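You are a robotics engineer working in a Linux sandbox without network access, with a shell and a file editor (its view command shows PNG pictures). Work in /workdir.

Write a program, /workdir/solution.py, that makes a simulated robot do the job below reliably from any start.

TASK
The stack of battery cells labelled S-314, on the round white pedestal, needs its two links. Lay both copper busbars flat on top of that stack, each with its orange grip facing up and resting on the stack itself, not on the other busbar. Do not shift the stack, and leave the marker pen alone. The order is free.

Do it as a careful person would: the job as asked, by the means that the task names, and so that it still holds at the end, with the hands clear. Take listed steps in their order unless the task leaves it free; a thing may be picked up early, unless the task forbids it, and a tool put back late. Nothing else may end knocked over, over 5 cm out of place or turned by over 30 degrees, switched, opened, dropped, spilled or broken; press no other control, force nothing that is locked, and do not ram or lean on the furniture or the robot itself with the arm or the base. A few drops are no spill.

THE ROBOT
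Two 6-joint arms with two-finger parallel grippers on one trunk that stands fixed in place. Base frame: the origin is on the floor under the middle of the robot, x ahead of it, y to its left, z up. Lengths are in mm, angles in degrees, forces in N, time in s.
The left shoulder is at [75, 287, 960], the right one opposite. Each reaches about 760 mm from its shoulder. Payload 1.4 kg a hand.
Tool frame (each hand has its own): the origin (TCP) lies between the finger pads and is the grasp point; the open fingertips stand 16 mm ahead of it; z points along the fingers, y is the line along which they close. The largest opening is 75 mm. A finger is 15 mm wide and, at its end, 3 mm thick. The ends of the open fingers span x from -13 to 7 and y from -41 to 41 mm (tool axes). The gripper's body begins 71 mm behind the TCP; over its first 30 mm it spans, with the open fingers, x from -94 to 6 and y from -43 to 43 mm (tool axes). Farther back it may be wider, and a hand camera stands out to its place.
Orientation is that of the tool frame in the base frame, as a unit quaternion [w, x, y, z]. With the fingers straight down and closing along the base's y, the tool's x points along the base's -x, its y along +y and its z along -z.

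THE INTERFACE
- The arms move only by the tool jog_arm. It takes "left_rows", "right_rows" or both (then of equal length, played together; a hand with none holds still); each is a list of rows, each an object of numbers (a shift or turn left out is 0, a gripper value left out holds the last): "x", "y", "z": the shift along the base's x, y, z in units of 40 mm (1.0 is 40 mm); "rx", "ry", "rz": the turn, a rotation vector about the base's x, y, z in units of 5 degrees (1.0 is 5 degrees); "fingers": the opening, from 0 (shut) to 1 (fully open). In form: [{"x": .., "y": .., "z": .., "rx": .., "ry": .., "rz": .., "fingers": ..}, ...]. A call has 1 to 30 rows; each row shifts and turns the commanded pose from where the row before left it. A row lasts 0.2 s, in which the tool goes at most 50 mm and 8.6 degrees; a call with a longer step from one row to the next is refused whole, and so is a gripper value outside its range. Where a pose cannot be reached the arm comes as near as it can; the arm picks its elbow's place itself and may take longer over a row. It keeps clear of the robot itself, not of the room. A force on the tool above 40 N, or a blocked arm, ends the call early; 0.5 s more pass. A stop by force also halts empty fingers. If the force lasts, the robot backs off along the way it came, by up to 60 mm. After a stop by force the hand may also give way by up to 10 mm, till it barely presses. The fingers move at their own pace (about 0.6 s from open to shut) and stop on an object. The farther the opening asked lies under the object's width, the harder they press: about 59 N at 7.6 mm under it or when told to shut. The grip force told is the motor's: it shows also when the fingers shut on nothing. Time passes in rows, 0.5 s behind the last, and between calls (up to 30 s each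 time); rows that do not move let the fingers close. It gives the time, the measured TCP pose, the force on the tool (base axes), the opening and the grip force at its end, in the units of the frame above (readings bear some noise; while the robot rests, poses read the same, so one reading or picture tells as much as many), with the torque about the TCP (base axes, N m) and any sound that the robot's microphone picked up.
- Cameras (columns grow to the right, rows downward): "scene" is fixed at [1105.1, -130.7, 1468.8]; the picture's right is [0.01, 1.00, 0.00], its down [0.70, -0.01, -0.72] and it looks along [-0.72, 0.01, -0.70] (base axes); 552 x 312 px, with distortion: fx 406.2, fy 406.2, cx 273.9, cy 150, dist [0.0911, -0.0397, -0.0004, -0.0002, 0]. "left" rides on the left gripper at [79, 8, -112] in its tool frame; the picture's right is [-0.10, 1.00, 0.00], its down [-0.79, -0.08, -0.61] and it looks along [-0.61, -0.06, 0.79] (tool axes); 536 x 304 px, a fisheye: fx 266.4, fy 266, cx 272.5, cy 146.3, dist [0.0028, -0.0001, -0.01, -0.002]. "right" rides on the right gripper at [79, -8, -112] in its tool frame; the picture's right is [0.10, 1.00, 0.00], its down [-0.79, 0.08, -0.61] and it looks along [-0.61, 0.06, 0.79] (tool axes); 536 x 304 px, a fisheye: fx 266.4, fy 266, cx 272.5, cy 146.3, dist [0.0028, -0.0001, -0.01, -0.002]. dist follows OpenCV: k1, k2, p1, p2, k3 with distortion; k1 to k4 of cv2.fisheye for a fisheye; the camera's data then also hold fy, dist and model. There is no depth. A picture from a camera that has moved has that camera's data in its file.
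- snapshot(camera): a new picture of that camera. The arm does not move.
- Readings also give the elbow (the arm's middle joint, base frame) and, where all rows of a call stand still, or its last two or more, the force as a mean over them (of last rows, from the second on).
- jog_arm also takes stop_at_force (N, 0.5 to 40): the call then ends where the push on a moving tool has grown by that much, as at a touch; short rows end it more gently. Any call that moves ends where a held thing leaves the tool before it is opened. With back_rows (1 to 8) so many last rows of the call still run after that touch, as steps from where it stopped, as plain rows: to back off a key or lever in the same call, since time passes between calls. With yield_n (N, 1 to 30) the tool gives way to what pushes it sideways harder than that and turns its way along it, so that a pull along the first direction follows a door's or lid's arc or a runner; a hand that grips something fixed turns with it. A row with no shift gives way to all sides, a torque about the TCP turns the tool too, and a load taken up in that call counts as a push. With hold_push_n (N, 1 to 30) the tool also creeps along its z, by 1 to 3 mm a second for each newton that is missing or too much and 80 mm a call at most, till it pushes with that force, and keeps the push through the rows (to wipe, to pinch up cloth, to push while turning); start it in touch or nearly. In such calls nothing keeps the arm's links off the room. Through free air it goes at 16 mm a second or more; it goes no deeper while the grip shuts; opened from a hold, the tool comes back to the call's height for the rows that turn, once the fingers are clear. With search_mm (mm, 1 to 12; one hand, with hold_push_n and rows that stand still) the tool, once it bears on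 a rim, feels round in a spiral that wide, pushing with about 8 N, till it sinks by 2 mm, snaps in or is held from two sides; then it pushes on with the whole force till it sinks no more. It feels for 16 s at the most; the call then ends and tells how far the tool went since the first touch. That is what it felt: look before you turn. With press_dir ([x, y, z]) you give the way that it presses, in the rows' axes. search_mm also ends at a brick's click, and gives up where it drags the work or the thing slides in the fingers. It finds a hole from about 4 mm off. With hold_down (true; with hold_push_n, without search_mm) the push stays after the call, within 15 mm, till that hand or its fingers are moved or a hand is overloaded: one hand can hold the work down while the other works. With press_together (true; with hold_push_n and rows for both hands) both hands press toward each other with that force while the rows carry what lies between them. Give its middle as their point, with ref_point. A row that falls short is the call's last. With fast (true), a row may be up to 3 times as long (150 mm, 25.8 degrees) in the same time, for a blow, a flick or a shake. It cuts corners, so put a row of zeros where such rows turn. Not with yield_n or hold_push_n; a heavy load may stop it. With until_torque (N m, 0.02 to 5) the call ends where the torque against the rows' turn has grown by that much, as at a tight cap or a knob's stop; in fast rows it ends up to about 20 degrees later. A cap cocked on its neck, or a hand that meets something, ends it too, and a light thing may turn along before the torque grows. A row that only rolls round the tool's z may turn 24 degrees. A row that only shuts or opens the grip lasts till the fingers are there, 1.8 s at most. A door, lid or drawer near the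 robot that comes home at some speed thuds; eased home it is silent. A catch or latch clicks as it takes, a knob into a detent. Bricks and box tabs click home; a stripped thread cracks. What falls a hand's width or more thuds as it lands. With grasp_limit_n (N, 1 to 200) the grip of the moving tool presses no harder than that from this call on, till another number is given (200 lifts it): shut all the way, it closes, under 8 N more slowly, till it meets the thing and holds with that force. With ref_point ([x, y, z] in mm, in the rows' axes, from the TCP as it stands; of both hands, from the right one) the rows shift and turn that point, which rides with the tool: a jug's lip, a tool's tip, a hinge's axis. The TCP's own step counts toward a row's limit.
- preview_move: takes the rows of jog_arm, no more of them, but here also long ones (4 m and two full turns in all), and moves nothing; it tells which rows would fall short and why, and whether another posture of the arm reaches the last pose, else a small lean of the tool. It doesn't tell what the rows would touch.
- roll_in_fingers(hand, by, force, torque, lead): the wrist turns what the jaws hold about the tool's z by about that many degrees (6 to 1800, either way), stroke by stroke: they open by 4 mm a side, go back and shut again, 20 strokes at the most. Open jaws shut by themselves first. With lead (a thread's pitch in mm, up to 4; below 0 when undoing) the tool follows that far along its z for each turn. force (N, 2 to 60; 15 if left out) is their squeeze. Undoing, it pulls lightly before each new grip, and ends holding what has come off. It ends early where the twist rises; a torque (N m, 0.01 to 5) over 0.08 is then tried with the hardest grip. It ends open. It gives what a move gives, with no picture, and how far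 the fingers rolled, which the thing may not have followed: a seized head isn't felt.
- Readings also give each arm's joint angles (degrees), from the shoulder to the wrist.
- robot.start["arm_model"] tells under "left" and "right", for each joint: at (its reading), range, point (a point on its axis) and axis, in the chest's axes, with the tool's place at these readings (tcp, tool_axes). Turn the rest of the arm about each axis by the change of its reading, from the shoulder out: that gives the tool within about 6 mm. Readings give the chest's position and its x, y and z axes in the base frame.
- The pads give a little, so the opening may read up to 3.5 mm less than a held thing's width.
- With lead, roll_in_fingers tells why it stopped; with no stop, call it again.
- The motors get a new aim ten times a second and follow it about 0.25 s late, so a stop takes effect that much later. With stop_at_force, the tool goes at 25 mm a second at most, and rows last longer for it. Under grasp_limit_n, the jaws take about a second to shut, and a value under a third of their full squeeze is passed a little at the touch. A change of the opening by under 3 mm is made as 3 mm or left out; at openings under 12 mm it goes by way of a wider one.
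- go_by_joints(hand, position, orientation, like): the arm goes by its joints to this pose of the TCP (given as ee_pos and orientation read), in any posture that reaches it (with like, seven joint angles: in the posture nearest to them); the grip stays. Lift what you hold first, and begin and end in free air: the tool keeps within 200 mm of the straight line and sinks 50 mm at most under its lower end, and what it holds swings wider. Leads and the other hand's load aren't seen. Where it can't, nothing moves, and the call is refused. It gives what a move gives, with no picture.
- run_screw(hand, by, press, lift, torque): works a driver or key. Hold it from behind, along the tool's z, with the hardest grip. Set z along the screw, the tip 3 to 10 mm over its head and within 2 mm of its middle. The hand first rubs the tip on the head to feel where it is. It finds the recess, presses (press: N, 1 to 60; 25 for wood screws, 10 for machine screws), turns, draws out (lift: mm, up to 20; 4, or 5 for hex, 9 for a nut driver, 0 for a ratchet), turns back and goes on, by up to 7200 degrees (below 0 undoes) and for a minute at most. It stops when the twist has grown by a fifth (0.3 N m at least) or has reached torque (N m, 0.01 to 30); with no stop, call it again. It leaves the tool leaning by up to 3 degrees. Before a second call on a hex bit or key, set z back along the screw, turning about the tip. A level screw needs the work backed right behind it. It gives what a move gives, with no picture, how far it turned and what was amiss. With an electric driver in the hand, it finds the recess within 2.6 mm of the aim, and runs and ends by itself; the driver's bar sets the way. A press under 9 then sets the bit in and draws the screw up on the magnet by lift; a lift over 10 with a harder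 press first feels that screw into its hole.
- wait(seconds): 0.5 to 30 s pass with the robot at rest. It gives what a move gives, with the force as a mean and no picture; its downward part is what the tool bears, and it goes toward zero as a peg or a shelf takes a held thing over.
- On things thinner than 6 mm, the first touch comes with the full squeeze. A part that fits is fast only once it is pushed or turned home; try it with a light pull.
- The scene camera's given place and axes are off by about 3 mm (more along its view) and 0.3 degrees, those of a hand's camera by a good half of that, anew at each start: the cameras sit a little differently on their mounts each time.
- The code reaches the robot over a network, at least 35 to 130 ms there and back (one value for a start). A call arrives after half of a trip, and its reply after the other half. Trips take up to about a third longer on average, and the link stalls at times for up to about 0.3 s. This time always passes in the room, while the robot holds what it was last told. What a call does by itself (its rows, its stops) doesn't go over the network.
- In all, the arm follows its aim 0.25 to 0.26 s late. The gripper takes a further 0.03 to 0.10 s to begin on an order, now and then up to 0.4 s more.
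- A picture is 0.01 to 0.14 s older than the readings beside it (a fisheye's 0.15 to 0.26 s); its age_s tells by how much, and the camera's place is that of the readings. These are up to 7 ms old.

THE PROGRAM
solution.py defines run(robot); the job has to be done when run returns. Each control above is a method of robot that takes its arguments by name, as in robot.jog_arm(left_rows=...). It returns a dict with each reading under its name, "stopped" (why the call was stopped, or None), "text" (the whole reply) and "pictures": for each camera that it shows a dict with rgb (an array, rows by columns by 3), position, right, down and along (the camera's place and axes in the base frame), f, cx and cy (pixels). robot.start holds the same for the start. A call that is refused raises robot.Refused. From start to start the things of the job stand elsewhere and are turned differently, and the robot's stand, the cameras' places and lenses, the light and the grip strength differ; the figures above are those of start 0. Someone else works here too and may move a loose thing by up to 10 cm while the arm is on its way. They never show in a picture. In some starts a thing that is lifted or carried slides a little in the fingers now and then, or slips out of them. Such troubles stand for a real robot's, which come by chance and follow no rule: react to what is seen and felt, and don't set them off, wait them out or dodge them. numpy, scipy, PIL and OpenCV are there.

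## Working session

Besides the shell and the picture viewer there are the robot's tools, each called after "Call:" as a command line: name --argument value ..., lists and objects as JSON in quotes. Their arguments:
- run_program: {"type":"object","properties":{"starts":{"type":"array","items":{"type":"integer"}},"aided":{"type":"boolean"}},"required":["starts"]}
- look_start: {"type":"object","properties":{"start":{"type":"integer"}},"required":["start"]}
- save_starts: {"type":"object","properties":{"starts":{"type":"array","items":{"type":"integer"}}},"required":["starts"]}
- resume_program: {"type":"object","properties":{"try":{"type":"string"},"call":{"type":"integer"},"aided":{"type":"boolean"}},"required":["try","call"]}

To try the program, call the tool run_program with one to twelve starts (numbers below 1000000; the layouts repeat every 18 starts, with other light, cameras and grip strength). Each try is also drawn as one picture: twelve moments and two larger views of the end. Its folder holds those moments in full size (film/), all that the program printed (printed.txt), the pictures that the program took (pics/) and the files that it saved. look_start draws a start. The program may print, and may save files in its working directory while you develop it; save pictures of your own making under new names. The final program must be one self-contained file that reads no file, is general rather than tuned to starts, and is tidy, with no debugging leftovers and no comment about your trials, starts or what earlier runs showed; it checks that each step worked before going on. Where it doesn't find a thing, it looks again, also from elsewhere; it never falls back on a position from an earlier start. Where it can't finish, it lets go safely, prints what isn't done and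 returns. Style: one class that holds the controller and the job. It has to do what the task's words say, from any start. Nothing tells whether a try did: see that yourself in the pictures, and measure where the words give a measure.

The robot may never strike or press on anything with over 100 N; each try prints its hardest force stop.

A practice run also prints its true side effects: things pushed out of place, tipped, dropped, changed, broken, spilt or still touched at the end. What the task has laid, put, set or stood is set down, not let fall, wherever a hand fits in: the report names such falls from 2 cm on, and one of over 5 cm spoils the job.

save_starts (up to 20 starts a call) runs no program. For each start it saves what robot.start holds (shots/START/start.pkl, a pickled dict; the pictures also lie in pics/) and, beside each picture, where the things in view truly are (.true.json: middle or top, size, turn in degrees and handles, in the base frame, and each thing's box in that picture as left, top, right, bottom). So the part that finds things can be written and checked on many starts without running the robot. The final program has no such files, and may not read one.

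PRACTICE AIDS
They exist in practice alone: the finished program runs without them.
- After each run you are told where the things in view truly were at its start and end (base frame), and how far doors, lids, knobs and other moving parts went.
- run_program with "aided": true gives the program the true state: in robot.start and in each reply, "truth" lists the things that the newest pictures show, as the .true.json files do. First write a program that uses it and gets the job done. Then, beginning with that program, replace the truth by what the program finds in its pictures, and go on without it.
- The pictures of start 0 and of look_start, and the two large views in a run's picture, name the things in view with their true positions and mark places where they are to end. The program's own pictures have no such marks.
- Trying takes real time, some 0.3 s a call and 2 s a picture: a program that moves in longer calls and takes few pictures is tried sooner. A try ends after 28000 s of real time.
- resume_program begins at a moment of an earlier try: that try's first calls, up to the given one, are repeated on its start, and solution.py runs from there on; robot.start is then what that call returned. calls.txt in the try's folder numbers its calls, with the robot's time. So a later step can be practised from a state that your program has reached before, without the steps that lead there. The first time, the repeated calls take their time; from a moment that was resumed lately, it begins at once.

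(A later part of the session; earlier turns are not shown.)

```bash
cd /workdir && wc -l src/* && cat src/0_head.py src/1_geom.py
```

```text
   56 src/0_head.py
   90 src/1_geom.py
  399 src/2_vision.py
  266 src/3_plan.py
  503 src/4_job.py
 1314 total
"""Lay both copper busbars flat, grip up, on the cell stack on the pedestal.

The scene camera finds the pedestal, the stack, the busbars and the pen, and
checks each laying; the hand cameras guide each grasp.  The stack can stand at
the very end of the arms' reach, so the hand works leaning forward and holds a
busbar by the ends of its grip.  A busbar that the laying arm cannot take that
way is first set down on the pedestal where it can.  One that has slipped and
come to lie on its side or its back is turned grip up again.

Lengths are in mm and angles in degrees.  A busbar's pose is that of the middle
of its footprint, with x along it and z up; its roll about x is 0 for grip up.
"""
from types import SimpleNamespace as Record

import cv2
import numpy as np
from scipy.spatial.transform import Rotation

HANDS = ("left", "right")
UP = np.array([0.0, 0.0, 1.0])

# The work.
PEDESTAL_Z = 770.0
PEDESTAL_RINGS = (187.0, 265.0, 358.0)      # steel ring inside, outside, rim
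PEDESTAL_RADIUS = PEDESTAL_RINGS[2]
STACK_HALF = np.array([75.0, 60.0])
CELL_Z, TERMINAL_Z = 861.0, 866.0           # a raised row of terminals runs across each end of the top
STACK_Z = (CELL_Z + TERMINAL_Z) / 2
TERMINAL_ROW = (44.5, 66.5)                 # from the stack's middle
BAR_HALF = np.array([45.0, 12.5])
GRIP_HALF = np.array([22.0, 12.5])
BAR_HEIGHT = 14.0
TAB_HEIGHT = 2.5                            # also that of the centre of mass
ROLLS = (0, 90, -90, 180)                   # the ways in which a busbar can lie
PEN_HEIGHT = 20.0
HOUSING = Record(offset=np.array([-190.0, 390.0, 0.0]), yaw=17.0, half=(215.0, 85.0), top=960.0)    # by the pedestal

# The arms.  Joints: swing, shoulder, elbow, wrist pitch, wrist yaw, roll.
FOOT = {"left": np.array([60.0, 300.0, 960.0]), "right": np.array([60.0, -300.0, 960.0])}
SHOULDER_OUT, UPPER_ARM, FOREARM, FOREARM_KINK, WRIST_LINK = 20.0, 264.0, 252.24, 13.76, 74.0
WRIST_TO_TCP = np.array([44.0, 0.0, 166.3])
JOINT_LOW = np.array([-120.0, -60.0, 2.0, -85.0, -80.0, -112.0])
JOINT_HIGH = np.array([120.0, 115.0, 165.0, 86.0, 80.0, 112.0])
LONGEST_STRETCH = 509.0                     # shoulder to wrist, the elbow still a little bent
FINGERS_DOWN = np.diag([-1.0, 1.0, -1.0])
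FINGERTIP = np.array([7.0, 0.0, 16.0])      # its lower corner, in the tool frame
FULL_OPENING, EMPTY_WIDTH = 75.0, 1.0
PEDESTAL_TILT = 49.0                        # leaning farther, the camera would touch the pedestal
LOOKING_TILT = 55.0                         # leaning farther, the camera looks over what lies before the fingers
LAYING_TILTS = (66.0, 70.0, 74.0, 78.0, 82.0)
OVERTURN = 112.0                            # tipped this far onto its end, an upturned busbar falls grip up
OPENING = {True: 70.0, False: 56.0}         # for a grasp by the grip's ends, or by its sides
CRUISE_Z = 1000.0                           # an empty hand travels above everything
HEADROOM = 35.0                             # a loaded one this far above what it passes
CROWDED = 90.0                              # at this cost of the second slot, the first busbar is laid anew
MOST_STEPS = 30


def turn(axes, angles):
    """Rotation matrices for intrinsic turns; angles may carry leading axes."""
    angles = np.asarray(angles, float)
    lead = angles.shape if len(axes) == 1 else angles.shape[:-1]
    flat = Rotation.from_euler(axes, angles.reshape(-1, len(axes)), degrees=True)
    return flat.as_matrix().reshape(*lead, 3, 3)


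def rotation_vector(R):
    return Rotation.from_matrix(R).as_rotvec(degrees=True)


def from_rotation_vector(v):
    return Rotation.from_rotvec(v, degrees=True).as_matrix()


def lean(heading, tilt):
    """Tool axes with the fingers leaning by tilt from straight down toward heading."""
    return turn("ZY", np.stack(np.broadcast_arrays(heading, -np.asarray(tilt)), -1)) @ FINGERS_DOWN


def tilt_of(R):
    return np.degrees(np.arccos(np.clip(-R[2, 2], -1, 1)))


def bearing(v):
    return np.degrees(np.arctan2(v[..., 1], v[..., 0]))


def direction(angle):
    a = np.radians(angle)
    return np.stack([np.cos(a), np.sin(a), 0 * a], -1)


def wrap(angle, period=360.0):
    return (angle + period / 2) % period - period / 2


def lack(value, wanted):
    """The square of what a value lacks."""
    return np.maximum(wanted - value, 0) ** 2


def box(half_x, half_y, z0, z1):
    return np.array([[a * half_x, b * half_y, z] for a in (-1, 1) for b in (-1, 1) for z in (z0, z1)])


def carried(points, p, R):
    """Where points that ride with the poses p, R are."""
    return p[..., None, :] + points @ np.swapaxes(R, -1, -2)


def box_distance(points, centre, yaw, half, top):
    """Signed distance of points from an upright box that reaches up to top."""
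    d, e = points - centre, direction(yaw)
    u = np.abs(d[..., 0] * e[..., 0] + d[..., 1] * e[..., 1]) - half[0]
    v = np.abs(d[..., 1] * e[..., 0] - d[..., 0] * e[..., 1]) - half[1]
    w = points[..., 2] - top
    outside = np.sqrt(np.maximum(u, 0) ** 2 + np.maximum(v, 0) ** 2 + np.maximum(w, 0) ** 2)
    return outside + np.minimum(np.maximum(np.maximum(u, v), w), 0)


def inverse_kinematics(hand, p, R):
    """Joint angles for tool poses, and the shoulder-to-wrist stretch they need."""
    wrist = p - R @ WRIST_TO_TCP - FOOT[hand]
    swing = bearing(wrist)
    Q = turn("Z", -swing) @ R @ FINGERS_DOWN
    pitch = np.arctan2(-Q[..., 0, 2], Q[..., 2, 2])
    yaw = np.arcsin(np.clip(-Q[..., 1, 2], -1, 1))
    roll = np.arctan2(Q[..., 1, 0], Q[..., 1, 1])
    out = np.hypot(wrist[..., 0], wrist[..., 1]) - SHOULDER_OUT - WRIST_LINK * np.sin(pitch)
    up = wrist[..., 2] + WRIST_LINK * np.cos(pitch)
    stretch = np.hypot(out, up)
    span = np.clip(stretch, 100.0, LONGEST_STRETCH)
    bend = np.arccos((span ** 2 - UPPER_ARM ** 2 - FOREARM ** 2) / (2 * UPPER_ARM * FOREARM))
    shoulder = np.arctan2(out, up) - np.arctan2(FOREARM * np.sin(bend), UPPER_ARM + FOREARM * np.cos(bend))
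    shoulder, elbow, pitch = np.degrees(shoulder), np.degrees(bend) + FOREARM_KINK, np.degrees(pitch)
    joints = [swing, shoulder, elbow, 180 - pitch - shoulder - elbow, np.degrees(yaw), np.degrees(roll)]
    return np.stack(joints, -1), stretch


def forward_kinematics(hand, q):
    pitch = 180 - q[1] - q[2] - q[3]
    a = np.radians([q[1], q[1] + q[2] - FOREARM_KINK, 180 - pitch])
    links = np.array([UPPER_ARM, FOREARM, WRIST_LINK])
    wrist = FOOT[hand] + (SHOULDER_OUT + links @ np.sin(a)) * direction(q[0]) + (links @ np.cos(a)) * UP
    R = turn("Z", q[0]) @ turn("YXZ", [-pitch, q[4], q[5]]) @ FINGERS_DOWN
    return wrist + R @ WRIST_TO_TCP, R
```

```bash
cd /workdir && cat src/2_vision.py
```

```text
def make_view(picture):
    """A picture with its camera model and a map of how orange each pixel is."""
    u, _, vt = np.linalg.svd(np.array([picture["right"], picture["down"], picture["along"]], float))
    rgb = np.ascontiguousarray(picture["rgb"])[..., :3]
    light = rgb.astype(np.float32)
    grey = light.mean(2)
    neutral = light[(grey > np.median(grey)) & (light.max(2) < 250)]
    if len(neutral) > 100:
        light /= np.median(neutral / neutral.mean(1, keepdims=True), 0)
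    level = np.percentile(grey, 85)
    r, g, b = np.log(light + 0.06 * level).transpose(2, 0, 1)
    return Record(
        rgb=rgb, grey=grey, level=level, covered=np.zeros(grey.shape, bool),
        orange=np.minimum(r - b, 3 * np.minimum(r - g, g - b)), blue=b - r,
        position=np.array(picture["position"], float), axes=u @ vt,
        K=np.array([[picture["f"], 0, picture["cx"]], [0, picture.get("fy", picture["f"]), picture["cy"]], [0, 0, 1.0]]),
        dist=np.array(picture.get("dist", np.zeros(5)), float), fisheye=picture.get("model") == "fisheye")


def project(view, points):
    """Pixels of points; those the lens cannot see land far outside the picture."""
    x, y, z = np.moveaxis((points - view.position) @ view.axes.T, -1, 0)
    k, radius = view.dist, np.hypot(x, y) + 1e-9
    angle = np.arctan2(radius, z)
    if view.fisheye:
        s = angle ** 2
        gain = angle * (1 + s * (k[0] + s * (k[1] + s * (k[2] + s * k[3])))) / radius
        u, v = x * gain, y * gain
    else:
        x, y = x / np.maximum(z, 1e-6), y / np.maximum(z, 1e-6)
        s = x * x + y * y
        gain = 1 + s * (k[0] + s * (k[1] + s * k[4]))
        u = x * gain + 2 * k[2] * x * y + k[3] * (s + 2 * x * x)
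        v = y * gain + 2 * k[3] * x * y + k[2] * (s + 2 * y * y)
    pixels = np.stack([u * view.K[0, 0] + view.K[0, 2], v * view.K[1, 1] + view.K[1, 2]], -1)
    return np.where((angle < (1.35 if view.fisheye else 0.85))[..., None], pixels, -1e4)


def in_picture(view, pixels, border=0.0):
    height, width = view.grey.shape
    return np.all((pixels >= border) & (pixels <= np.array([width, height]) - 1 - border), -1)


def rays(view, pixels):
    undistort = cv2.fisheye.undistortPoints if view.fisheye else cv2.undistortPoints
    flat = undistort(np.asarray(pixels, float).reshape(-1, 1, 2), view.K, view.dist).reshape(-1, 2)
    d = np.c_[flat, np.ones(len(flat))] @ view.axes
    return d / np.linalg.norm(d, axis=1, keepdims=True)


def on_plane(view, pixels, z):
    """Where the rays of these pixels meet the level plane z."""
    d = rays(view, pixels)
    return view.position + d * ((z - view.position[2]) / np.minimum(d[:, 2], -1e-3))[:, None]


def sample(view, image, points):
    """The image's values at a 2-D array of points, and which of them are in view."""
    pixels = project(view, points).astype(np.float32)
    values = cv2.remap(image.astype(np.float32), pixels, None, cv2.INTER_LINEAR, borderMode=cv2.BORDER_REPLICATE)
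    return values, in_picture(view, pixels)


def is_hidden(view, point):
    covered, in_view = sample(view, view.covered, point[None, None])
    return covered.item() > 0 or not in_view.item()


def level_grid(centre, half, cell, z):
    steps = np.arange(-half, half + cell / 2, cell)
    x, y = np.meshgrid(centre[0] + steps, centre[1] + steps)
    return np.stack([x, y, np.full_like(x, z)], -1)


def outline_mask(view, points):
    """The pixels that the convex hull of these points covers."""
    mask = np.zeros(view.grey.shape, np.uint8)
    pixels = project(view, points)
    pixels = pixels[pixels[:, 0] > -1e3]
    if len(pixels) > 2:
        cv2.fillConvexPoly(mask, cv2.convexHull(np.round(pixels).astype(np.int32)), 1)
    return mask > 0


def grow(mask, pixels):
    return cv2.dilate(mask.astype(np.uint8), np.ones((2 * pixels + 1,) * 2)) > 0


def minimise(residuals, x, steps, rounds):
    """Damped Gauss-Newton with finite differences; gives the solution and its cost."""
    r, damping = residuals(x), 1e-3
    for _ in range(rounds):
        J = np.stack([residuals(x + d) - r for d in np.diag(steps)], 1)
        H, g = J.T @ J, J.T @ r
        for _ in range(5):
            move = -np.linalg.solve(H + np.diag(damping * np.diag(H) + 1e-9), g)
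            trial = residuals(x + move * steps)
            if trial @ trial < r @ r:
                x, r, damping = x + move * steps, trial, damping / 5
                break
            damping *= 8
        else:
            break
        if np.abs(move).max() < 0.2:
            break
    return x, float(r @ r)


def find_pedestal(view):
    """The middle of the pedestal: edges vote for it at the radii of its circles."""
    cell = 4.0
    grid = level_grid((700.0, 0.0), 700.0, cell, PEDESTAL_Z)
    image, seen = sample(view, np.log(view.grey + 10), grid)
    image = cv2.GaussianBlur(image, (0, 0), 1.2)
    gx, gy = cv2.Sobel(image, cv2.CV_32F, 1, 0), cv2.Sobel(image, cv2.CV_32F, 0, 1)
    strength = np.hypot(gx, gy) * cv2.erode(seen.astype(np.uint8), np.ones((7, 7)))
    rows, cols = np.nonzero(strength > 0.12)
    normal = np.c_[gx[rows, cols], gy[rows, cols]] / strength[rows, cols, None]
    score = np.ones_like(image)
    for radius, signs in zip(PEDESTAL_RINGS, ((1,), (-1,), (1, -1))):
        votes = np.zeros_like(image)
        for sign in signs:
            at = np.round(np.c_[cols, rows] + sign * normal * radius / cell).astype(int)
            at = at[np.all((at >= 0) & (at < len(image)), 1)]
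            np.add.at(votes, (at[:, 1], at[:, 0]), 1)
        score *= cv2.GaussianBlur(votes, (0, 0), 2.0) + 0.2
    best = np.unravel_index(np.argmax(score), score.shape)
    return grid[best] if score[best] > 5 else None


def stack_pattern(u, v, soft):
    """Brightness (0 to 1) of the stack's top: terminals, links and vents on black."""
    def patch(cu, cv, half_u, half_v):
        return 0.5 - 0.5 * np.tanh(np.maximum(np.abs(u - cu) - half_u, np.abs(v - cv) - half_v) / soft)
    patches = [(0, cv, 10.5, 6) for cv in (-40.5, -13.5, 13.5, 40.5)]
    patches += [(-55.5, -27, 11, 23), (-55.5, 27, 11, 23), (55.5, 0, 11, 23), (55.5, -40.5, 11, 9.5), (55.5, 40.5, 11, 9.5)]
    return np.max([patch(*p) for p in patches], 0)


def stack_image(view):
    """Brightness for matching the stack's top, and the pixels that nothing covers."""
    return np.minimum(view.rgb.min(2), 0.8 * view.level).astype(np.float32), ~grow(view.orange > 0.3, 1) & ~view.covered


def fit_stack(view, p, yaw):
    """Refine the stack's place and turn; the result's score is a correlation."""
    image, uncovered = stack_image(view)
    u, v = np.meshgrid(np.arange(-70, 70.1, 2.0), np.arange(-50, 50.1, 2.0))
    flat = np.stack([u, v, 0 * u], -1)
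    origin = np.array([p[0], p[1], STACK_Z])

    def points(x):
        return origin + [x[0], x[1], 0] + flat @ turn("Z", yaw + x[2]).T

    def normalised(a):
        a = a - a.mean()
        return a / (np.linalg.norm(a) + 1e-9)

    x, cost = np.zeros(3), 2.0
    for blur, soft in ((1.5, 4.0), (0.6, 2.0)):
        free, seen = sample(view, uncovered, points(x))
        use = seen & (free > 0.5)
        if use.mean() < 0.3:
            return None
        smooth, wanted = cv2.GaussianBlur(image, (0, 0), blur), normalised(stack_pattern(u, v, soft)[use])
        x, cost = minimise(lambda x: normalised(sample(view, smooth, points(x))[0][use]) - wanted, x, np.full(3, 0.4), 12)
    return Record(p=np.array([p[0] + x[0], p[1] + x[1], STACK_Z]), yaw=wrap(yaw + x[2]), score=1 - cost / 2)


def find_stack(view, centre, radius):
    """Search a level picture of the top's height for the stack's pattern."""
    cell, half = 4.0, 22
    grid = level_grid(centre, radius + half * cell, cell, STACK_Z)
    image, uncovered = stack_image(view)
    image, seen = sample(view, cv2.GaussianBlur(image, (0, 0), 0.8), grid)
    seen = (seen & (sample(view, uncovered, grid)[0] > 0.5)).astype(np.float32)
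    image = image / view.level * seen
    inner = grid[half:-half, half:-half]
    allowed = np.linalg.norm(inner[..., :2] - centre[:2], axis=-1) <= radius
    offsets = level_grid((0.0, 0.0), half * cell, cell, 0.0)
    found = []
    for yaw in range(0, 360, 6):
        u, v, _ = np.moveaxis(offsets @ turn("Z", yaw), -1, 0)
        inside = ((np.abs(u) < 72) & (np.abs(v) < 52)).astype(np.float32)
        pattern = stack_pattern(u, v, 3.5).astype(np.float32) * inside
        n, a, aa, b, bb, ab = (cv2.matchTemplate(i, k, cv2.TM_CCORR) for i, k in (
            (seen, inside), (image, inside), (image ** 2, inside), (seen, pattern), (seen, pattern ** 2), (image, pattern)))
        n = np.maximum(n, 1)
        score = (ab - a * b / n) / np.sqrt(np.maximum((aa - a * a / n) * (bb - b * b / n), 0) + 1)
        score *= allowed * np.clip(n / inside.sum() / 0.6, 0, 1)
        best = np.unravel_index(np.argmax(score), score.shape)
        found.append((score[best], yaw, inner[best]))
    fits = [fit_stack(view, p, yaw) for _, yaw, p in sorted(found, key=lambda f: -f[0])[:5]]
    return max((f for f in fits if f is not None and f.score > 0.7), key=lambda f: f.score, default=None)


def stack_mask(view, stack):
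    return outline_mask(view, stack.p + box(*STACK_HALF, PEDESTAL_Z - STACK_Z, 3) @ turn("Z", stack.yaw).T)


def find_pen(view, pedestal, stack):
    """A box round the marker pen: from its blue cap to where its blue end shows or may be hidden."""
    hidden = grow(stack_mask(view, stack), 3) | view.covered
    blue = cv2.GaussianBlur(view.blue, (0, 0), 0.7) * ~hidden
    count, labels = cv2.connectedComponents((blue > 0.4).astype(np.uint8))
    blobs = [on_plane(view, np.argwhere(labels == i)[:, ::-1], PEDESTAL_Z + PEN_HEIGHT / 2) for i in range(1, count)]
    blobs = [b for b in blobs if len(b) >= 12 and np.linalg.norm(b.mean(0) - pedestal) < PEDESTAL_RADIUS - 25]
    if not blobs:
        return None
    blob = max(blobs, key=len)
    cap, top = blob.mean(0), PEDESTAL_Z + PEN_HEIGHT
    along, aside = bearing(np.linalg.svd(blob - cap, full_matrices=False)[2][0]), np.arange(-20, 21, 2)
    yaws = along + np.array([aside, aside + 180])
    ends = (cap + np.arange(90, 121, 2.0)[:, None, None] * direction(yaws.ravel()))
    values, in_view = sample(view, np.where(hidden, 0.2, blue), ends)
    score = np.where(in_view, values, 0.2).max(0).reshape(2, -1) - 0.002 * np.abs(aside)
    if np.ptp(score.max(1)) < 0.06:
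        return Record(cap=cap, p=cap, yaw=along, half=(115.0, 14.0), top=top)
    yaw = yaws.flat[score.argmax()]
    return Record(cap=cap, p=cap + 45 * direction(yaw), yaw=yaw, half=(70.0, 11.0), top=top)


PLATE_SHAPE = box(*BAR_HALF, 0, TAB_HEIGHT)
GRIP_SHAPE = np.vstack([box(*GRIP_HALF - (0, 1.2), 0, BAR_HEIGHT - 1.5), box(*GRIP_HALF - (1.2, 0), 0, BAR_HEIGHT - 1.5),
                        box(*GRIP_HALF - 2.5, 0, BAR_HEIGHT)])


def bar_height(roll):
    return 2 * BAR_HALF[1] if roll % 180 else BAR_HEIGHT


def bar_shapes(roll):
    """The corners of the plate and of the grip, for a busbar that lies rolled by this angle."""
    return [(shape - BAR_HEIGHT / 2 * UP) @ turn("X", roll).T + bar_height(roll) / 2 * UP for shape in (PLATE_SHAPE, GRIP_SHAPE)]


def bar_mask(view, bar):
    return np.any([outline_mask(view, bar.p + shape @ bar.R.T) for shape in bar_shapes(bar.roll)], 0)


def fit_bar(view, p, R, roll, slack, hidden, others=(), beside=()):
    """Fit a busbar's outline to the orange pixels, starting from the pose p, R.

    slack tells how far each of three shifts and three turns (base axes) may
    be expected to go; zero holds it.  Pixels in hidden count only if orange,
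    those of the other busbars not at all.  The busbars in beside are given in
    this one's frame and move with it; they excuse the orange that they cover.
    """
    slack = np.asarray(slack, float)
    free = slack > 0
    size = view.K[0, 0] / np.linalg.norm(p - view.position)
    plate_shape, grip_shape = bar_shapes(roll)
    region = outline_mask(view, p + box(66, 34, -14, bar_height(roll) + 14) @ R.T)
    for other in others:
        region &= ~grow(bar_mask(view, other), int(np.ceil(2 * size)))
    core = view.orange[region & (view.orange > 0.6)]
    if len(core) < 60 * size ** 2:
        return None
    strength = np.percentile(core, 70)
    ahead = (p - view.position) / np.linalg.norm(p - view.position)
    side = np.cross(ahead, view.axes[1])
    side /= np.linalg.norm(side)
    facing = np.array([side, np.cross(ahead, side), ahead])
    grip_shows = abs(ahead @ R[:, 0]) < 0.8         # seen from an end, the tab mirrors the grip's colour

    neighbours = [carried(box(*BAR_HALF + 2, -2, bar_height(bar.roll) + 2), bar.p, bar.R) for bar in beside]
    neighbours = [shape for shape in neighbours if np.all((carried(shape, p, R) - view.position) @ ahead > 40)]

    def flatten(vectors):
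        c = vectors @ facing.T
        return (c[:, :2] / c[:, 2:] * view.K[0, 0]).astype(np.float32)

    def pose(x):
        full = np.zeros(6)
        full[free] = x
        return p + full[:3], from_rotation_vector(full[3:]) @ R

    def cover(corners, soft):
        hull = cv2.convexHull(flatten(corners - view.position))[:, 0]
        edge = np.roll(hull, -1, 0) - hull
        normal = edge[:, ::-1] * np.float32([1, -1]) / (np.linalg.norm(edge, axis=1, keepdims=True) + 1e-9)
        return 0.5 - 0.5 * np.tanh((normal @ spots.T - (normal * hull).sum(1)[:, None]).max(0) / soft)

    def differences(x, soft):
        at, axes = pose(x)
        grip = cover(at + grip_shape @ axes.T, soft)
        whole = np.maximum(grip, cover(at + plate_shape @ axes.T, soft))
        weight = counts * np.prod([1 - is_bar * cover(at + shape @ axes.T, soft) for shape in neighbours], 0)
        return np.r_[(whole - is_bar) * weight, (grip - is_grip) * weight * grip_shows]

    x = np.zeros(free.sum())
    for soft in (max(4 * size, 2.0), max(1.5 * size, 1.2), 0.8):
        stride = max(1, int(soft / 1.5), int(size / 1.2))
        rows, cols = (stride * i for i in np.nonzero(region[::stride, ::stride]))
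        spots = flatten(rays(view, np.c_[cols, rows]))
        value = view.orange[rows, cols] / strength
        is_bar, is_grip = np.clip((value - 0.08) / 0.2, 0, 1), np.clip((value - 0.5) / 0.3, 0, 1)
        counts = 1.0 - (hidden[rows, cols] & (is_bar < 0.5))
        prior = 2.0 * np.sqrt(size) / stride / slack[free]
        x, cost = minimise(lambda x: np.r_[differences(x, soft), prior * x], x, np.full(len(x), 0.2), 10)
    at, axes = pose(x)
    corners = at + np.vstack([plate_shape, grip_shape]) @ axes.T
    seen = (cover(corners, soft) * counts).sum() * stride ** 2 / cv2.contourArea(cv2.convexHull(flatten(corners - view.position)))
    return Record(p=at, R=axes, roll=roll, yaw=float(bearing(axes[:, 0])), seen=seen,
                  misfit=cost / max(is_bar.sum() + is_grip.sum(), 1.0))


def fit_any_roll(fit, likely, rolls):
    """The fit for the likely roll, unless that for another one is clearly better."""
    best = fit(likely)
    if best is None or best.misfit > 0.12:
        for bar in map(fit, (roll for roll in rolls if roll != likely)):
            if bar and (best is None or bar.misfit < best.misfit * (0.6 if best.roll == likely else 1)):
                best = bar
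    return best


def margin_on_stack(stack, points):
    """How far inside the edge of the stack's top these points lie."""
    return -box_distance(points, stack.p, stack.yaw, STACK_HALF, np.inf)


def locate_bar(view, p, R, roll, slack, hidden, others=(), beside=()):
    """Fit a busbar that is expected near the pose p, R, also from the orange patches next to it."""
    middle = p + R[:, 2] * bar_height(roll) / 2
    distance = np.linalg.norm(middle - view.position)
    orange = view.orange > 0.8
    for other in others:
        orange &= ~grow(bar_mask(view, other), 1)
    _, _, stats, centres = cv2.connectedComponentsWithStats(orange.astype(np.uint8))
    centres = centres[1:][stats[1:, cv2.CC_STAT_AREA] > 150 * (view.K[0, 0] / distance) ** 2]
    shifts = []
    if len(centres):
        seen_at = view.position + distance * rays(view, centres) if slack[2] else on_plane(view, centres, middle[2])
        shifts = sorted((s for s in seen_at - middle if np.linalg.norm(s) < 2.5 * slack[0]), key=np.linalg.norm)[:2]
    best = None
    for shift in shifts + [np.zeros(3)]:
        bar = fit_bar(view, p + shift, R, roll, slack, hidden, others, beside)
        if bar and np.linalg.norm(bar.p - p) < 2.5 * slack[0] and bar.misfit < (best.misfit if best else 0.5):
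            best = bar
        if best and best.misfit < 0.15:
            break
    return best


def find_bars(view, pedestal, stack, last_seen=()):
    """The busbars on the stack and on the pedestal: orange pixels vote for a pose, which is then fitted.

    Two grips side by side also vote for poses across both, so a poor result is tried anew: within each
    range of turns, and beginning with each busbar as last seen.  From afar, a busbar on its back looks
    like one that lies grip up.
    """
    probes = np.array([(x, y, 7, 1.0) for x in (-18, -6, 6, 18) for y in (-9, 0, 9)]
                      + [(x, y, 2, 1.0) for x in (-40, -30, 30, 40) for y in (-7, 7)]
                      + [(x, y, 7, -0.5) for x in (-36, -12, 12, 36) for y in (-22, 22)])
    top = outline_mask(view, stack.p + box(*STACK_HALF - 4, 0, 0) @ turn("Z", stack.yaw).T)
    hidden = {STACK_Z: view.covered, PEDESTAL_Z: stack_mask(view, stack) | view.covered}
    orange = np.clip(cv2.GaussianBlur(view.orange, (0, 0), 0.6) / 0.7, 0, 1.3) * ~view.covered

    def vote(image, z, yaws):
        pixels = np.argwhere(image > 0.9)[:, ::-1]
        spots = on_plane(view, pixels, z + 7) if len(pixels) else np.zeros((0, 3))
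        spots[:, 2] = z
        spots = spots[np.linalg.norm((spots - pedestal)[:, :2], axis=1) < PEDESTAL_RADIUS]
        spots, best = spots[::len(spots) // 500 + 1], None
        for R in turn("Z", yaws) if len(spots) else ():
            score = sample(view, image, spots[:, None] + probes[:, :3] @ R.T)[0] @ probes[:, 3]
            if score.max() > (best.score if best else 6):
                best = Record(score=score.max(), p=spots[score.argmax()], R=R, roll=0)
        return best

    def fit(bar, others):
        return fit_any_roll(lambda roll: fit_bar(view, bar.p, bar.R, roll, (30, 30, 0, 0, 0, 60), hidden[bar.p[2]], others),
                            0, ROLLS[:3])

    def explain(first_yaws, assumed=None):
        bars, unexplained = [], orange.copy()
        if assumed:
            bars.append(Record(p=assumed.p, R=assumed.R, roll=assumed.roll, misfit=1.0))
            unexplained[grow(bar_mask(view, assumed), 1)] = 0
        for z in (STACK_Z,) * 2 + (PEDESTAL_Z,) * 4:
            seed = len(bars) < 2 and vote(unexplained * (top if z == STACK_Z else ~top), z, every_yaw if bars else first_yaws)
            if seed:
                bar = fit(seed, bars) or seed
                unexplained[grow(bar_mask(view, bar), 2)] = 0
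                if bar is not seed and np.linalg.norm((bar.p - pedestal)[:2]) < PEDESTAL_RADIUS:
                    bars.append(bar)
        for i in (0, 1, 0) if len(bars) == 2 else ():
            bars[i] = fit(bars[i], [bars[1 - i]]) or bars[i]
        return bars

    every_yaw = np.arange(0, 180, 15.0)
    bars = explain(every_yaw)
    if any(bar.misfit > 0.2 for bar in bars):
        others = [explain(yaws) for yaws in np.split(every_yaw, 4)] + [explain(every_yaw, bar) for bar in last_seen]
        bars = max([bars, *others], key=lambda bars: sum(lack(bar.misfit, 0.5) for bar in bars))
    return [bar for bar in bars if bar.misfit < 0.5]
```

```bash
cd /workdir && cat src/3_plan.py
```

```text
BAR_OUTLINE = np.array([(x, y, 0.0) for x in np.linspace(-1, 1, 7) * BAR_HALF[0] for y in (-BAR_HALF[1], BAR_HALF[1])])


def hand_outline(opening):
    """Points that outline the fingers, body, wrist and camera, in the tool frame."""
    gap = opening / 2
    sections = (((7, -13), gap + 3, 16), ((7, -16), gap + 10, -15), ((7, -20), gap + 24, -50),
                ((6, -44, -94), 45, -71), ((6, -44, -94), 50, -120), ((-9, -79), 35, -190),
                ((50, 91), 22, -100), ((50, 91), 22, -124))
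    return np.array([(x, side * y, z) for xs, y, z in sections for x in xs for side in (-1, 0, 1)], float)


def combinations(*options):
    return [grid.ravel() for grid in np.meshgrid(*(np.asarray(o, float) for o in options))]


def same_place(a, b):
    return np.linalg.norm(a.p - b.p) < 7 and abs(wrap(a.yaw - b.yaw, 180)) < 7


def obstacles(world, but=None):
    things = [Record(p=world.stack.p, yaw=world.stack.yaw, half=STACK_HALF, top=TERMINAL_Z),
              Record(p=world.pedestal + HOUSING.offset, **vars(HOUSING))]
    things += [Record(p=b.p, yaw=b.yaw, half=BAR_HALF, top=b.p[2] + bar_height(b.roll)) for b in world.bars if b is not but]
    return things + ([world.pen] if world.pen else [])


def clearance(points, things, level=False):
    """The least distance of each set of points from the things; with level, as seen from above."""
    distances = [box_distance(points, t.p, t.yaw, t.half, np.inf if level else t.top).min(-1) for t in things]
    return np.min(distances, 0) if things else np.full(points.shape[:-2], np.inf)


def strain(hand, p, R):
    """What tool poses cost the arm: infinite where it cannot take them."""
    q, stretch = inverse_kinematics(hand, p, R)
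    possible = (stretch <= LONGEST_STRETCH) & np.all((q >= JOINT_LOW) & (q <= JOINT_HIGH), -1)
    return np.where(possible, (q[..., 4] ** 2 + q[..., 5] ** 2) / 700, np.inf), stretch


def within_reach(hand, p, R):
    """Lean the hand a few degrees farther forward about its fingertips, till the arm reaches."""
    leant = from_rotation_vector(np.outer(np.arange(7), direction(bearing(R[:, 2]) - 90))) @ R
    places = p + (R - leant) @ FINGERTIP
    i = np.argmin(np.maximum(inverse_kinematics(hand, places, leant)[1], LONGEST_STRETCH - 3))
    return places[i], leant[i]


def drawn_back(hand, p, R):
    """This pose, or the nearest one toward the shoulder that the arm takes with ease."""
    places = p - np.arange(0, 150, 5.0)[:, None] * direction(bearing(p - FOOT[hand]))
    return places[np.argmin(np.maximum(inverse_kinematics(hand, places, R[None])[1], LONGEST_STRETCH - 15))], R


def grasp_poses(bar_p, heading, tilt, by_ends):
    """Tool poses with the fingertips on the tabs (by the ends) or beside the busbar."""
    R = lean(heading, tilt)
    return bar_p + by_ends * TAB_HEIGHT * UP - R @ FINGERTIP, R


def pose_cost(hand, p, R, opening, things):
    """What it costs to work in these poses, with regard to the arm's reach and the room round the hand."""
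    effort, stretch = strain(hand, p, R)
    room = clearance(carried(hand_outline(opening), p, R), things)
    return np.where(room > -2, effort + 0.025 * lack(470, stretch) + 0.05 * lack(room, 25) + 0.5 * lack(room, 8), np.inf)


def viewpoint(p, heading):
    """From where the hand first looks at a busbar that it will work on at p."""
    return p - 50 * direction(heading) + 45 * UP


def working_tilts(bar):
    return (20, 32, 45, PEDESTAL_TILT) if bar.p[2] < STACK_Z else (45, LOOKING_TILT) + LAYING_TILTS


def plan_grasp(world, bar, hand, by_ends):
    """The best way for this hand to take the busbar by the ends of its grip, or by its sides.

    An upturned one is taken near one end and well leaning, so that it can be stood on the other end.
    """
    tilts = [tilt for tilt in working_tilts(bar) if tilt >= 45 or not bar.roll]
    backs = (0,) if by_ends else (28, 34) if bar.roll else (0, 14, 24, 34)
    flip, skew, tilt, back = combinations((0, 180), (0, -12, 12), tilts, backs)
    heading = bar.yaw + flip + 90 * by_ends + skew
    p, R = grasp_poses(bar.p - back[:, None] * direction(heading), heading, tilt, by_ends)
    cost = pose_cost(hand, p, R, OPENING[by_ends], obstacles(world, bar))
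    cost += 2.5 * np.abs(skew) + 0.012 * back ** 2 + 0.015 * lack(tilt, 45) + (8 * (tilt > 45) if bar.p[2] < STACK_Z else 0)
    cost += strain(hand, viewpoint(p, heading), R)[0] / 4
    i = np.argmin(cost)
    return Record(cost=cost[i], bar=bar, hand=hand, by_ends=by_ends, heading=heading[i], tilt=tilt[i], p=p[i], R=R[i],
                  bar_R=turn("Z", bar.yaw + flip[i]), stroke=None)


def plan_push(world, bar, hand, topple):
    """The best stroke of this hand's shut fingers to topple a busbar from its side, or else to swing it toward the arm.

    A toppling stroke ends rising, as the fingers' friction would hold the busbar down.  The stroke's
    points are given as shifts from the pose with the fingertips at the busbar's middle.
    """
    toward = bearing(bar.p - FOOT[hand])
    along, short, skew, tilt = combinations((0, -15, 15, -30, 30) if topple else (-34, 34), (0, 10, 20, 30),
                                            (0, -20, 20, -40, 40), working_tilts(bar))
    heading, side = toward + skew, np.full(len(along), bar.roll) if topple else wrap(toward - bar.yaw, 180) * along
    way = np.outer(np.sign(side), direction(bar.yaw + 90))
    middle = np.outer(along + 8 * np.cos(np.radians(heading - bar.yaw)), direction(bar.yaw)) + 5 * UP
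    end = middle + (32 - short[:, None]) * way
    stroke = np.array([middle - 40 * way, end - 28 * way, end + 22 * topple * UP])
    p, R = grasp_poses(bar.p, heading, tilt, False)
    cost = np.max([pose_cost(hand, p + shift, R, 0.0, obstacles(world, bar)) for shift in stroke], 0)
    cost += strain(hand, viewpoint(p, heading), R)[0] / 4
    pulling = np.maximum(-np.sum(way * direction(heading), 1), 0)
    cost += 0.01 * along ** 2 + 0.05 * short ** 2 + 0.015 * lack(tilt, 45) + 0.5 * pulling * tilt + 50 * (not topple)
    cost[np.linalg.norm((bar.p + 70 * topple * way - world.pedestal)[:, :2], axis=1) > PEDESTAL_RADIUS - 20] = np.inf
    i = np.argmin(cost)
    return Record(cost=cost[i], bar=bar, hand=hand, by_ends=None, heading=heading[i], tilt=tilt[i], p=p[i], R=R[i],
                  bar_R=bar.R, stroke=stroke[:, i])


def plan_ways(world, bar, hand):
    """This hand's ways to get on with a busbar, as it lies."""
    if bar.roll == 0:
        return [plan_grasp(world, bar, hand, by_ends) for by_ends in (True, False)]
    righting = plan_grasp(world, bar, hand, False) if bar.roll == 180 else plan_push(world, bar, hand, True)
    return [righting, plan_push(world, bar, hand, False)]


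def nominal_hold(hand):
    """A busbar in the fingers as a grasp by the ends leaves it: its y points ahead."""
    p, R = grasp_poses(np.zeros(3), 90.0, 45.0, True)
    return Record(hand=hand, by_ends=True, p=-p @ R, R=R.T)


def settling(bar_R):
    """How a busbar that stands on an edge shifts when it is let go: its centre of mass sinks straight down."""
    return TAB_HEIGHT * bar_R[..., 2] * (1, 1, 0) - (np.abs(bar_R[..., 2, :2]) @ BAR_HALF)[..., None] * UP


def release_poses(hold, place, yaw, tilt):
    """Tool poses that set the held busbar down; it stands on an edge unless tilt is that of the grasp."""
    tipped = tilt - tilt_of(hold.R)
    angles = (yaw, tipped, 0) if hold.by_ends else (yaw, 0, -tipped)
    bar_R = turn("ZXY", np.stack(np.broadcast_arrays(*angles), -1))
    R = bar_R @ hold.R.T
    return place - settling(bar_R) - R @ hold.p, R


def seating(stack, place, yaw):
    """How well busbars lie at these places: the leeway of each way to lie flat, and inside the top's edge.

    The ways are between the rows of terminals, along one row, and with just one end up on a row.
    """
    u = np.abs((place - stack.p) @ direction(stack.yaw))
    along, across = np.abs(direction(yaw - stack.yaw)[..., :2] * BAR_HALF).T
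    inner, outer = TERMINAL_ROW
    ways = (inner - u - along - across, np.minimum(u - inner, outer - u),
            np.min([u + along - across - inner, u - along - across + inner, inner - u - 10], 0))
    return np.array(ways), margin_on_stack(stack, carried(BAR_OUTLINE, place, turn("Z", yaw))).min(-1)


def is_laid(world, bar):
    """Whether this busbar lies flat on the stack's top, and off the other one."""
    if bar.p[2] != STACK_Z or bar.roll or bar.misfit > 0.35:
        return False
    sight_line = bar.p - world.view.position
    places = bar.p + np.outer(np.array([CELL_Z, TERMINAL_Z, STACK_Z]) - STACK_Z, sight_line / sight_line[2])
    ways, margin = seating(world.stack, places, np.full(3, bar.yaw))
    others = [t for t in obstacles(world, bar)[2:] if t.top > TERMINAL_Z]
    return (np.any((ways.diagonal() > -3) & (margin > -10))
            and clearance(carried(BAR_OUTLINE, bar.p, bar.R), others, level=True) > -1)


def bearing_height(stack, place, yaw):
    """The height at which the near edge of a busbar meets the stack's top."""
    edge = place + BAR_OUTLINE[::2] @ turn("Z", yaw).T
    u = np.abs((edge - stack.p) @ direction(stack.yaw))
    return TERMINAL_Z if np.any((u > TERMINAL_ROW[0]) & (u < TERMINAL_ROW[1])) else CELL_Z


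def plan_slot(world, hold, offset):
    """Where on the stack the held busbar goes; a first one leaves room for the second on its near side.

    offset is by how much the arm's readings differ there from what the scene camera shows.
    """
    stack, laid = world.stack, [t for t in obstacles(world)[2:] if t.top > TERMINAL_Z]
    across, pitch = bearing(stack.p - FOOT[hold.hand]) - 90, 2.5
    grid = np.meshgrid(across + wrap(stack.yaw - across, 5) + np.arange(-45, 46, 5), np.arange(-65, 50, pitch),
                       np.arange(-36, 37, 4), indexing="ij")
    yaw, ahead, aside = (values.ravel() for values in grid)
    place = stack.p + ahead[:, None] * direction(yaw + 90) + aside[:, None] * direction(yaw)
    ways, margin = seating(stack, place, yaw)
    gap = clearance(carried(BAR_OUTLINE, place, turn("Z", yaw)), laid, level=True)
    footing = (0.4 * lack(ways, 8) + [[0], [1], [6]]).min(0) + 0.06 * lack(margin, 14) + 0.15 * lack(gap, 16)
    footing += 0.001 * (ahead ** 2 + aside ** 2)
    usable = np.flatnonzero((margin > -10) & (gap > 3) & (footing < footing.min() + 60))
    cost, tilts = np.full(len(yaw), np.inf), np.zeros(len(yaw))
    for tilt in LAYING_TILTS if len(usable) else ():
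        effort, stretch = strain(hold.hand, *release_poses(hold, place[usable] + offset.p, yaw[usable] + offset.yaw, tilt))
        points = carried(hand_outline(60.0), *release_poses(hold, place[usable], yaw[usable], tilt))
        total = footing[usable] + effort + 0.015 * lack(485, stretch) + 0.02 * lack(24, abs(tilt - tilt_of(hold.R)))
        total += 0.1 * lack(clearance(points[:, -12:], obstacles(world)[:1]), 32) + 0.2 * lack(clearance(points, laid), 8)
        better = total < cost[usable]
        cost[usable[better]], tilts[usable[better]] = total[better], tilt
    if not laid:
        cost = cost.reshape(grid[0].shape)
        line_best, second = cost.min(2), np.full(cost.shape[:2], 200.0)
        for lines in range(13, 36):
            squeeze = 0.15 * lack(lines * pitch - 2 * BAR_HALF[1], 16)
            second[:, lines:] = np.minimum(second[:, lines:], line_best[:, :-lines] + squeeze)
        cost = (cost + second[..., None]).ravel()
    i = np.argmin(cost)
    return Record(cost=cost[i], p=np.r_[place[i, :2], bearing_height(stack, place[i], yaw[i])], yaw=yaw[i], tilt=tilts[i])


def plan_spot(world, hold, layer, near):
    """A free place in view on the pedestal from which the laying hand can take the held busbar by its ends."""
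    steps = np.arange(-300, 301, 20)
    x, y, yaw = combinations(steps, steps, np.arange(0, 360, 12))
    place = world.pedestal + np.c_[x, y, 0 * x]
    tilt = tilt_of(hold.R) - OVERTURN if hold.roll else min(tilt_of(hold.R), PEDESTAL_TILT)
    cost = strain(hold.hand, *release_poses(hold, place, yaw, tilt))[0] + 0.01 * lack(PEDESTAL_RADIUS - np.hypot(x, y), 110)
    keep = np.isfinite(cost) & (np.hypot(x, y) < PEDESTAL_RADIUS - 60)
    if not keep.any():
        return Record(cost=np.inf)
    place, yaw, things = place[keep], yaw[keep], obstacles(world)
    cost = pose_cost(hold.hand, *release_poses(hold, place, yaw, tilt), OPENING[hold.by_ends], things) + cost[keep] / 2
    lies = place + 30 * (hold.roll != 0) * direction(yaw)       # one that is stood on its end falls toward the hand
    retaking = [pose_cost(layer, *grasp_poses(lies, yaw + side, 45.0, True), OPENING[True], things) for side in (-90, 90)]
    cost += np.minimum(np.min(retaking, 0), 100)
    for old in world.failures:
        cost += 10 * (np.linalg.norm(lies - old.bar.p, axis=1) < 60) * (np.abs(wrap(yaw - old.bar.yaw, 180)) < 20)
    room = clearance(carried(BAR_OUTLINE, lies, turn("Z", yaw)), things, level=True)
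    cost += np.where(room > 15, 0.02 * lack(room, 65), np.inf) + 0.01 * lack(PEDESTAL_RADIUS - np.linalg.norm(lies - world.pedestal, axis=1), 90)
    around = carried(BAR_OUTLINE * (1.4, 2.6, 1), lies, turn("Z", yaw))
    behind_stack, in_view = sample(world.view, stack_mask(world.view, world.stack), around)
    cost += 40 * np.maximum(behind_stack, ~in_view).mean(1)
    cost += 0.02 * np.linalg.norm(place - near, axis=1) + 0.02 * np.linalg.norm(place - world.stack.p, axis=1)
    i = np.argmin(cost)
    return Record(cost=cost[i], p=place[i], yaw=yaw[i], tilt=tilt)


def route(hand, start, goal, outline, things, headroom, lowest):
    """Poses from start to goal, as low as clears the things on the way.

    Seen from above the way is straight, unless the hand turns so far that the joints have to lead.
    """
    (p0, R0), (p1, R1) = start, goal
    spin = rotation_vector(R1 @ R0.T)
    count = int(max(np.linalg.norm((p1 - p0)[:2]) / 20, np.linalg.norm(spin) / 5)) + 2
    part = np.linspace(0, 1, count)[:, None]
    p, R = p0 + part * (p1 - p0), from_rotation_vector(part * spin) @ R0
    if np.linalg.norm(spin) > 100:
        q0, q1 = (inverse_kinematics(hand, *pose)[0] for pose in (start, goal))
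        p, R = map(np.array, zip(*(forward_kinematics(hand, q) for q in q0 + part * (q1 - q0))))
    points = carried(outline, 0 * p, R)
    ground = np.full(points.shape[:-1], PEDESTAL_Z)
    for t in things:
        near = box_distance(points + p[:, None], t.p, t.yaw, t.half, np.inf) < 22
        ground[near] = np.maximum(ground[near], t.top)
    height = np.maximum((ground + headroom - points[..., 2]).max(1), lowest)
    height[[0, -1]] = np.maximum(height, p[:, 2])[[0, -1]]
    apart = np.abs(np.arange(count)[:, None] - np.arange(count))
    p[:, 2] = (height - 22 * np.maximum(apart - 1, 0)).max(1)
    return list(zip(p, R))
```

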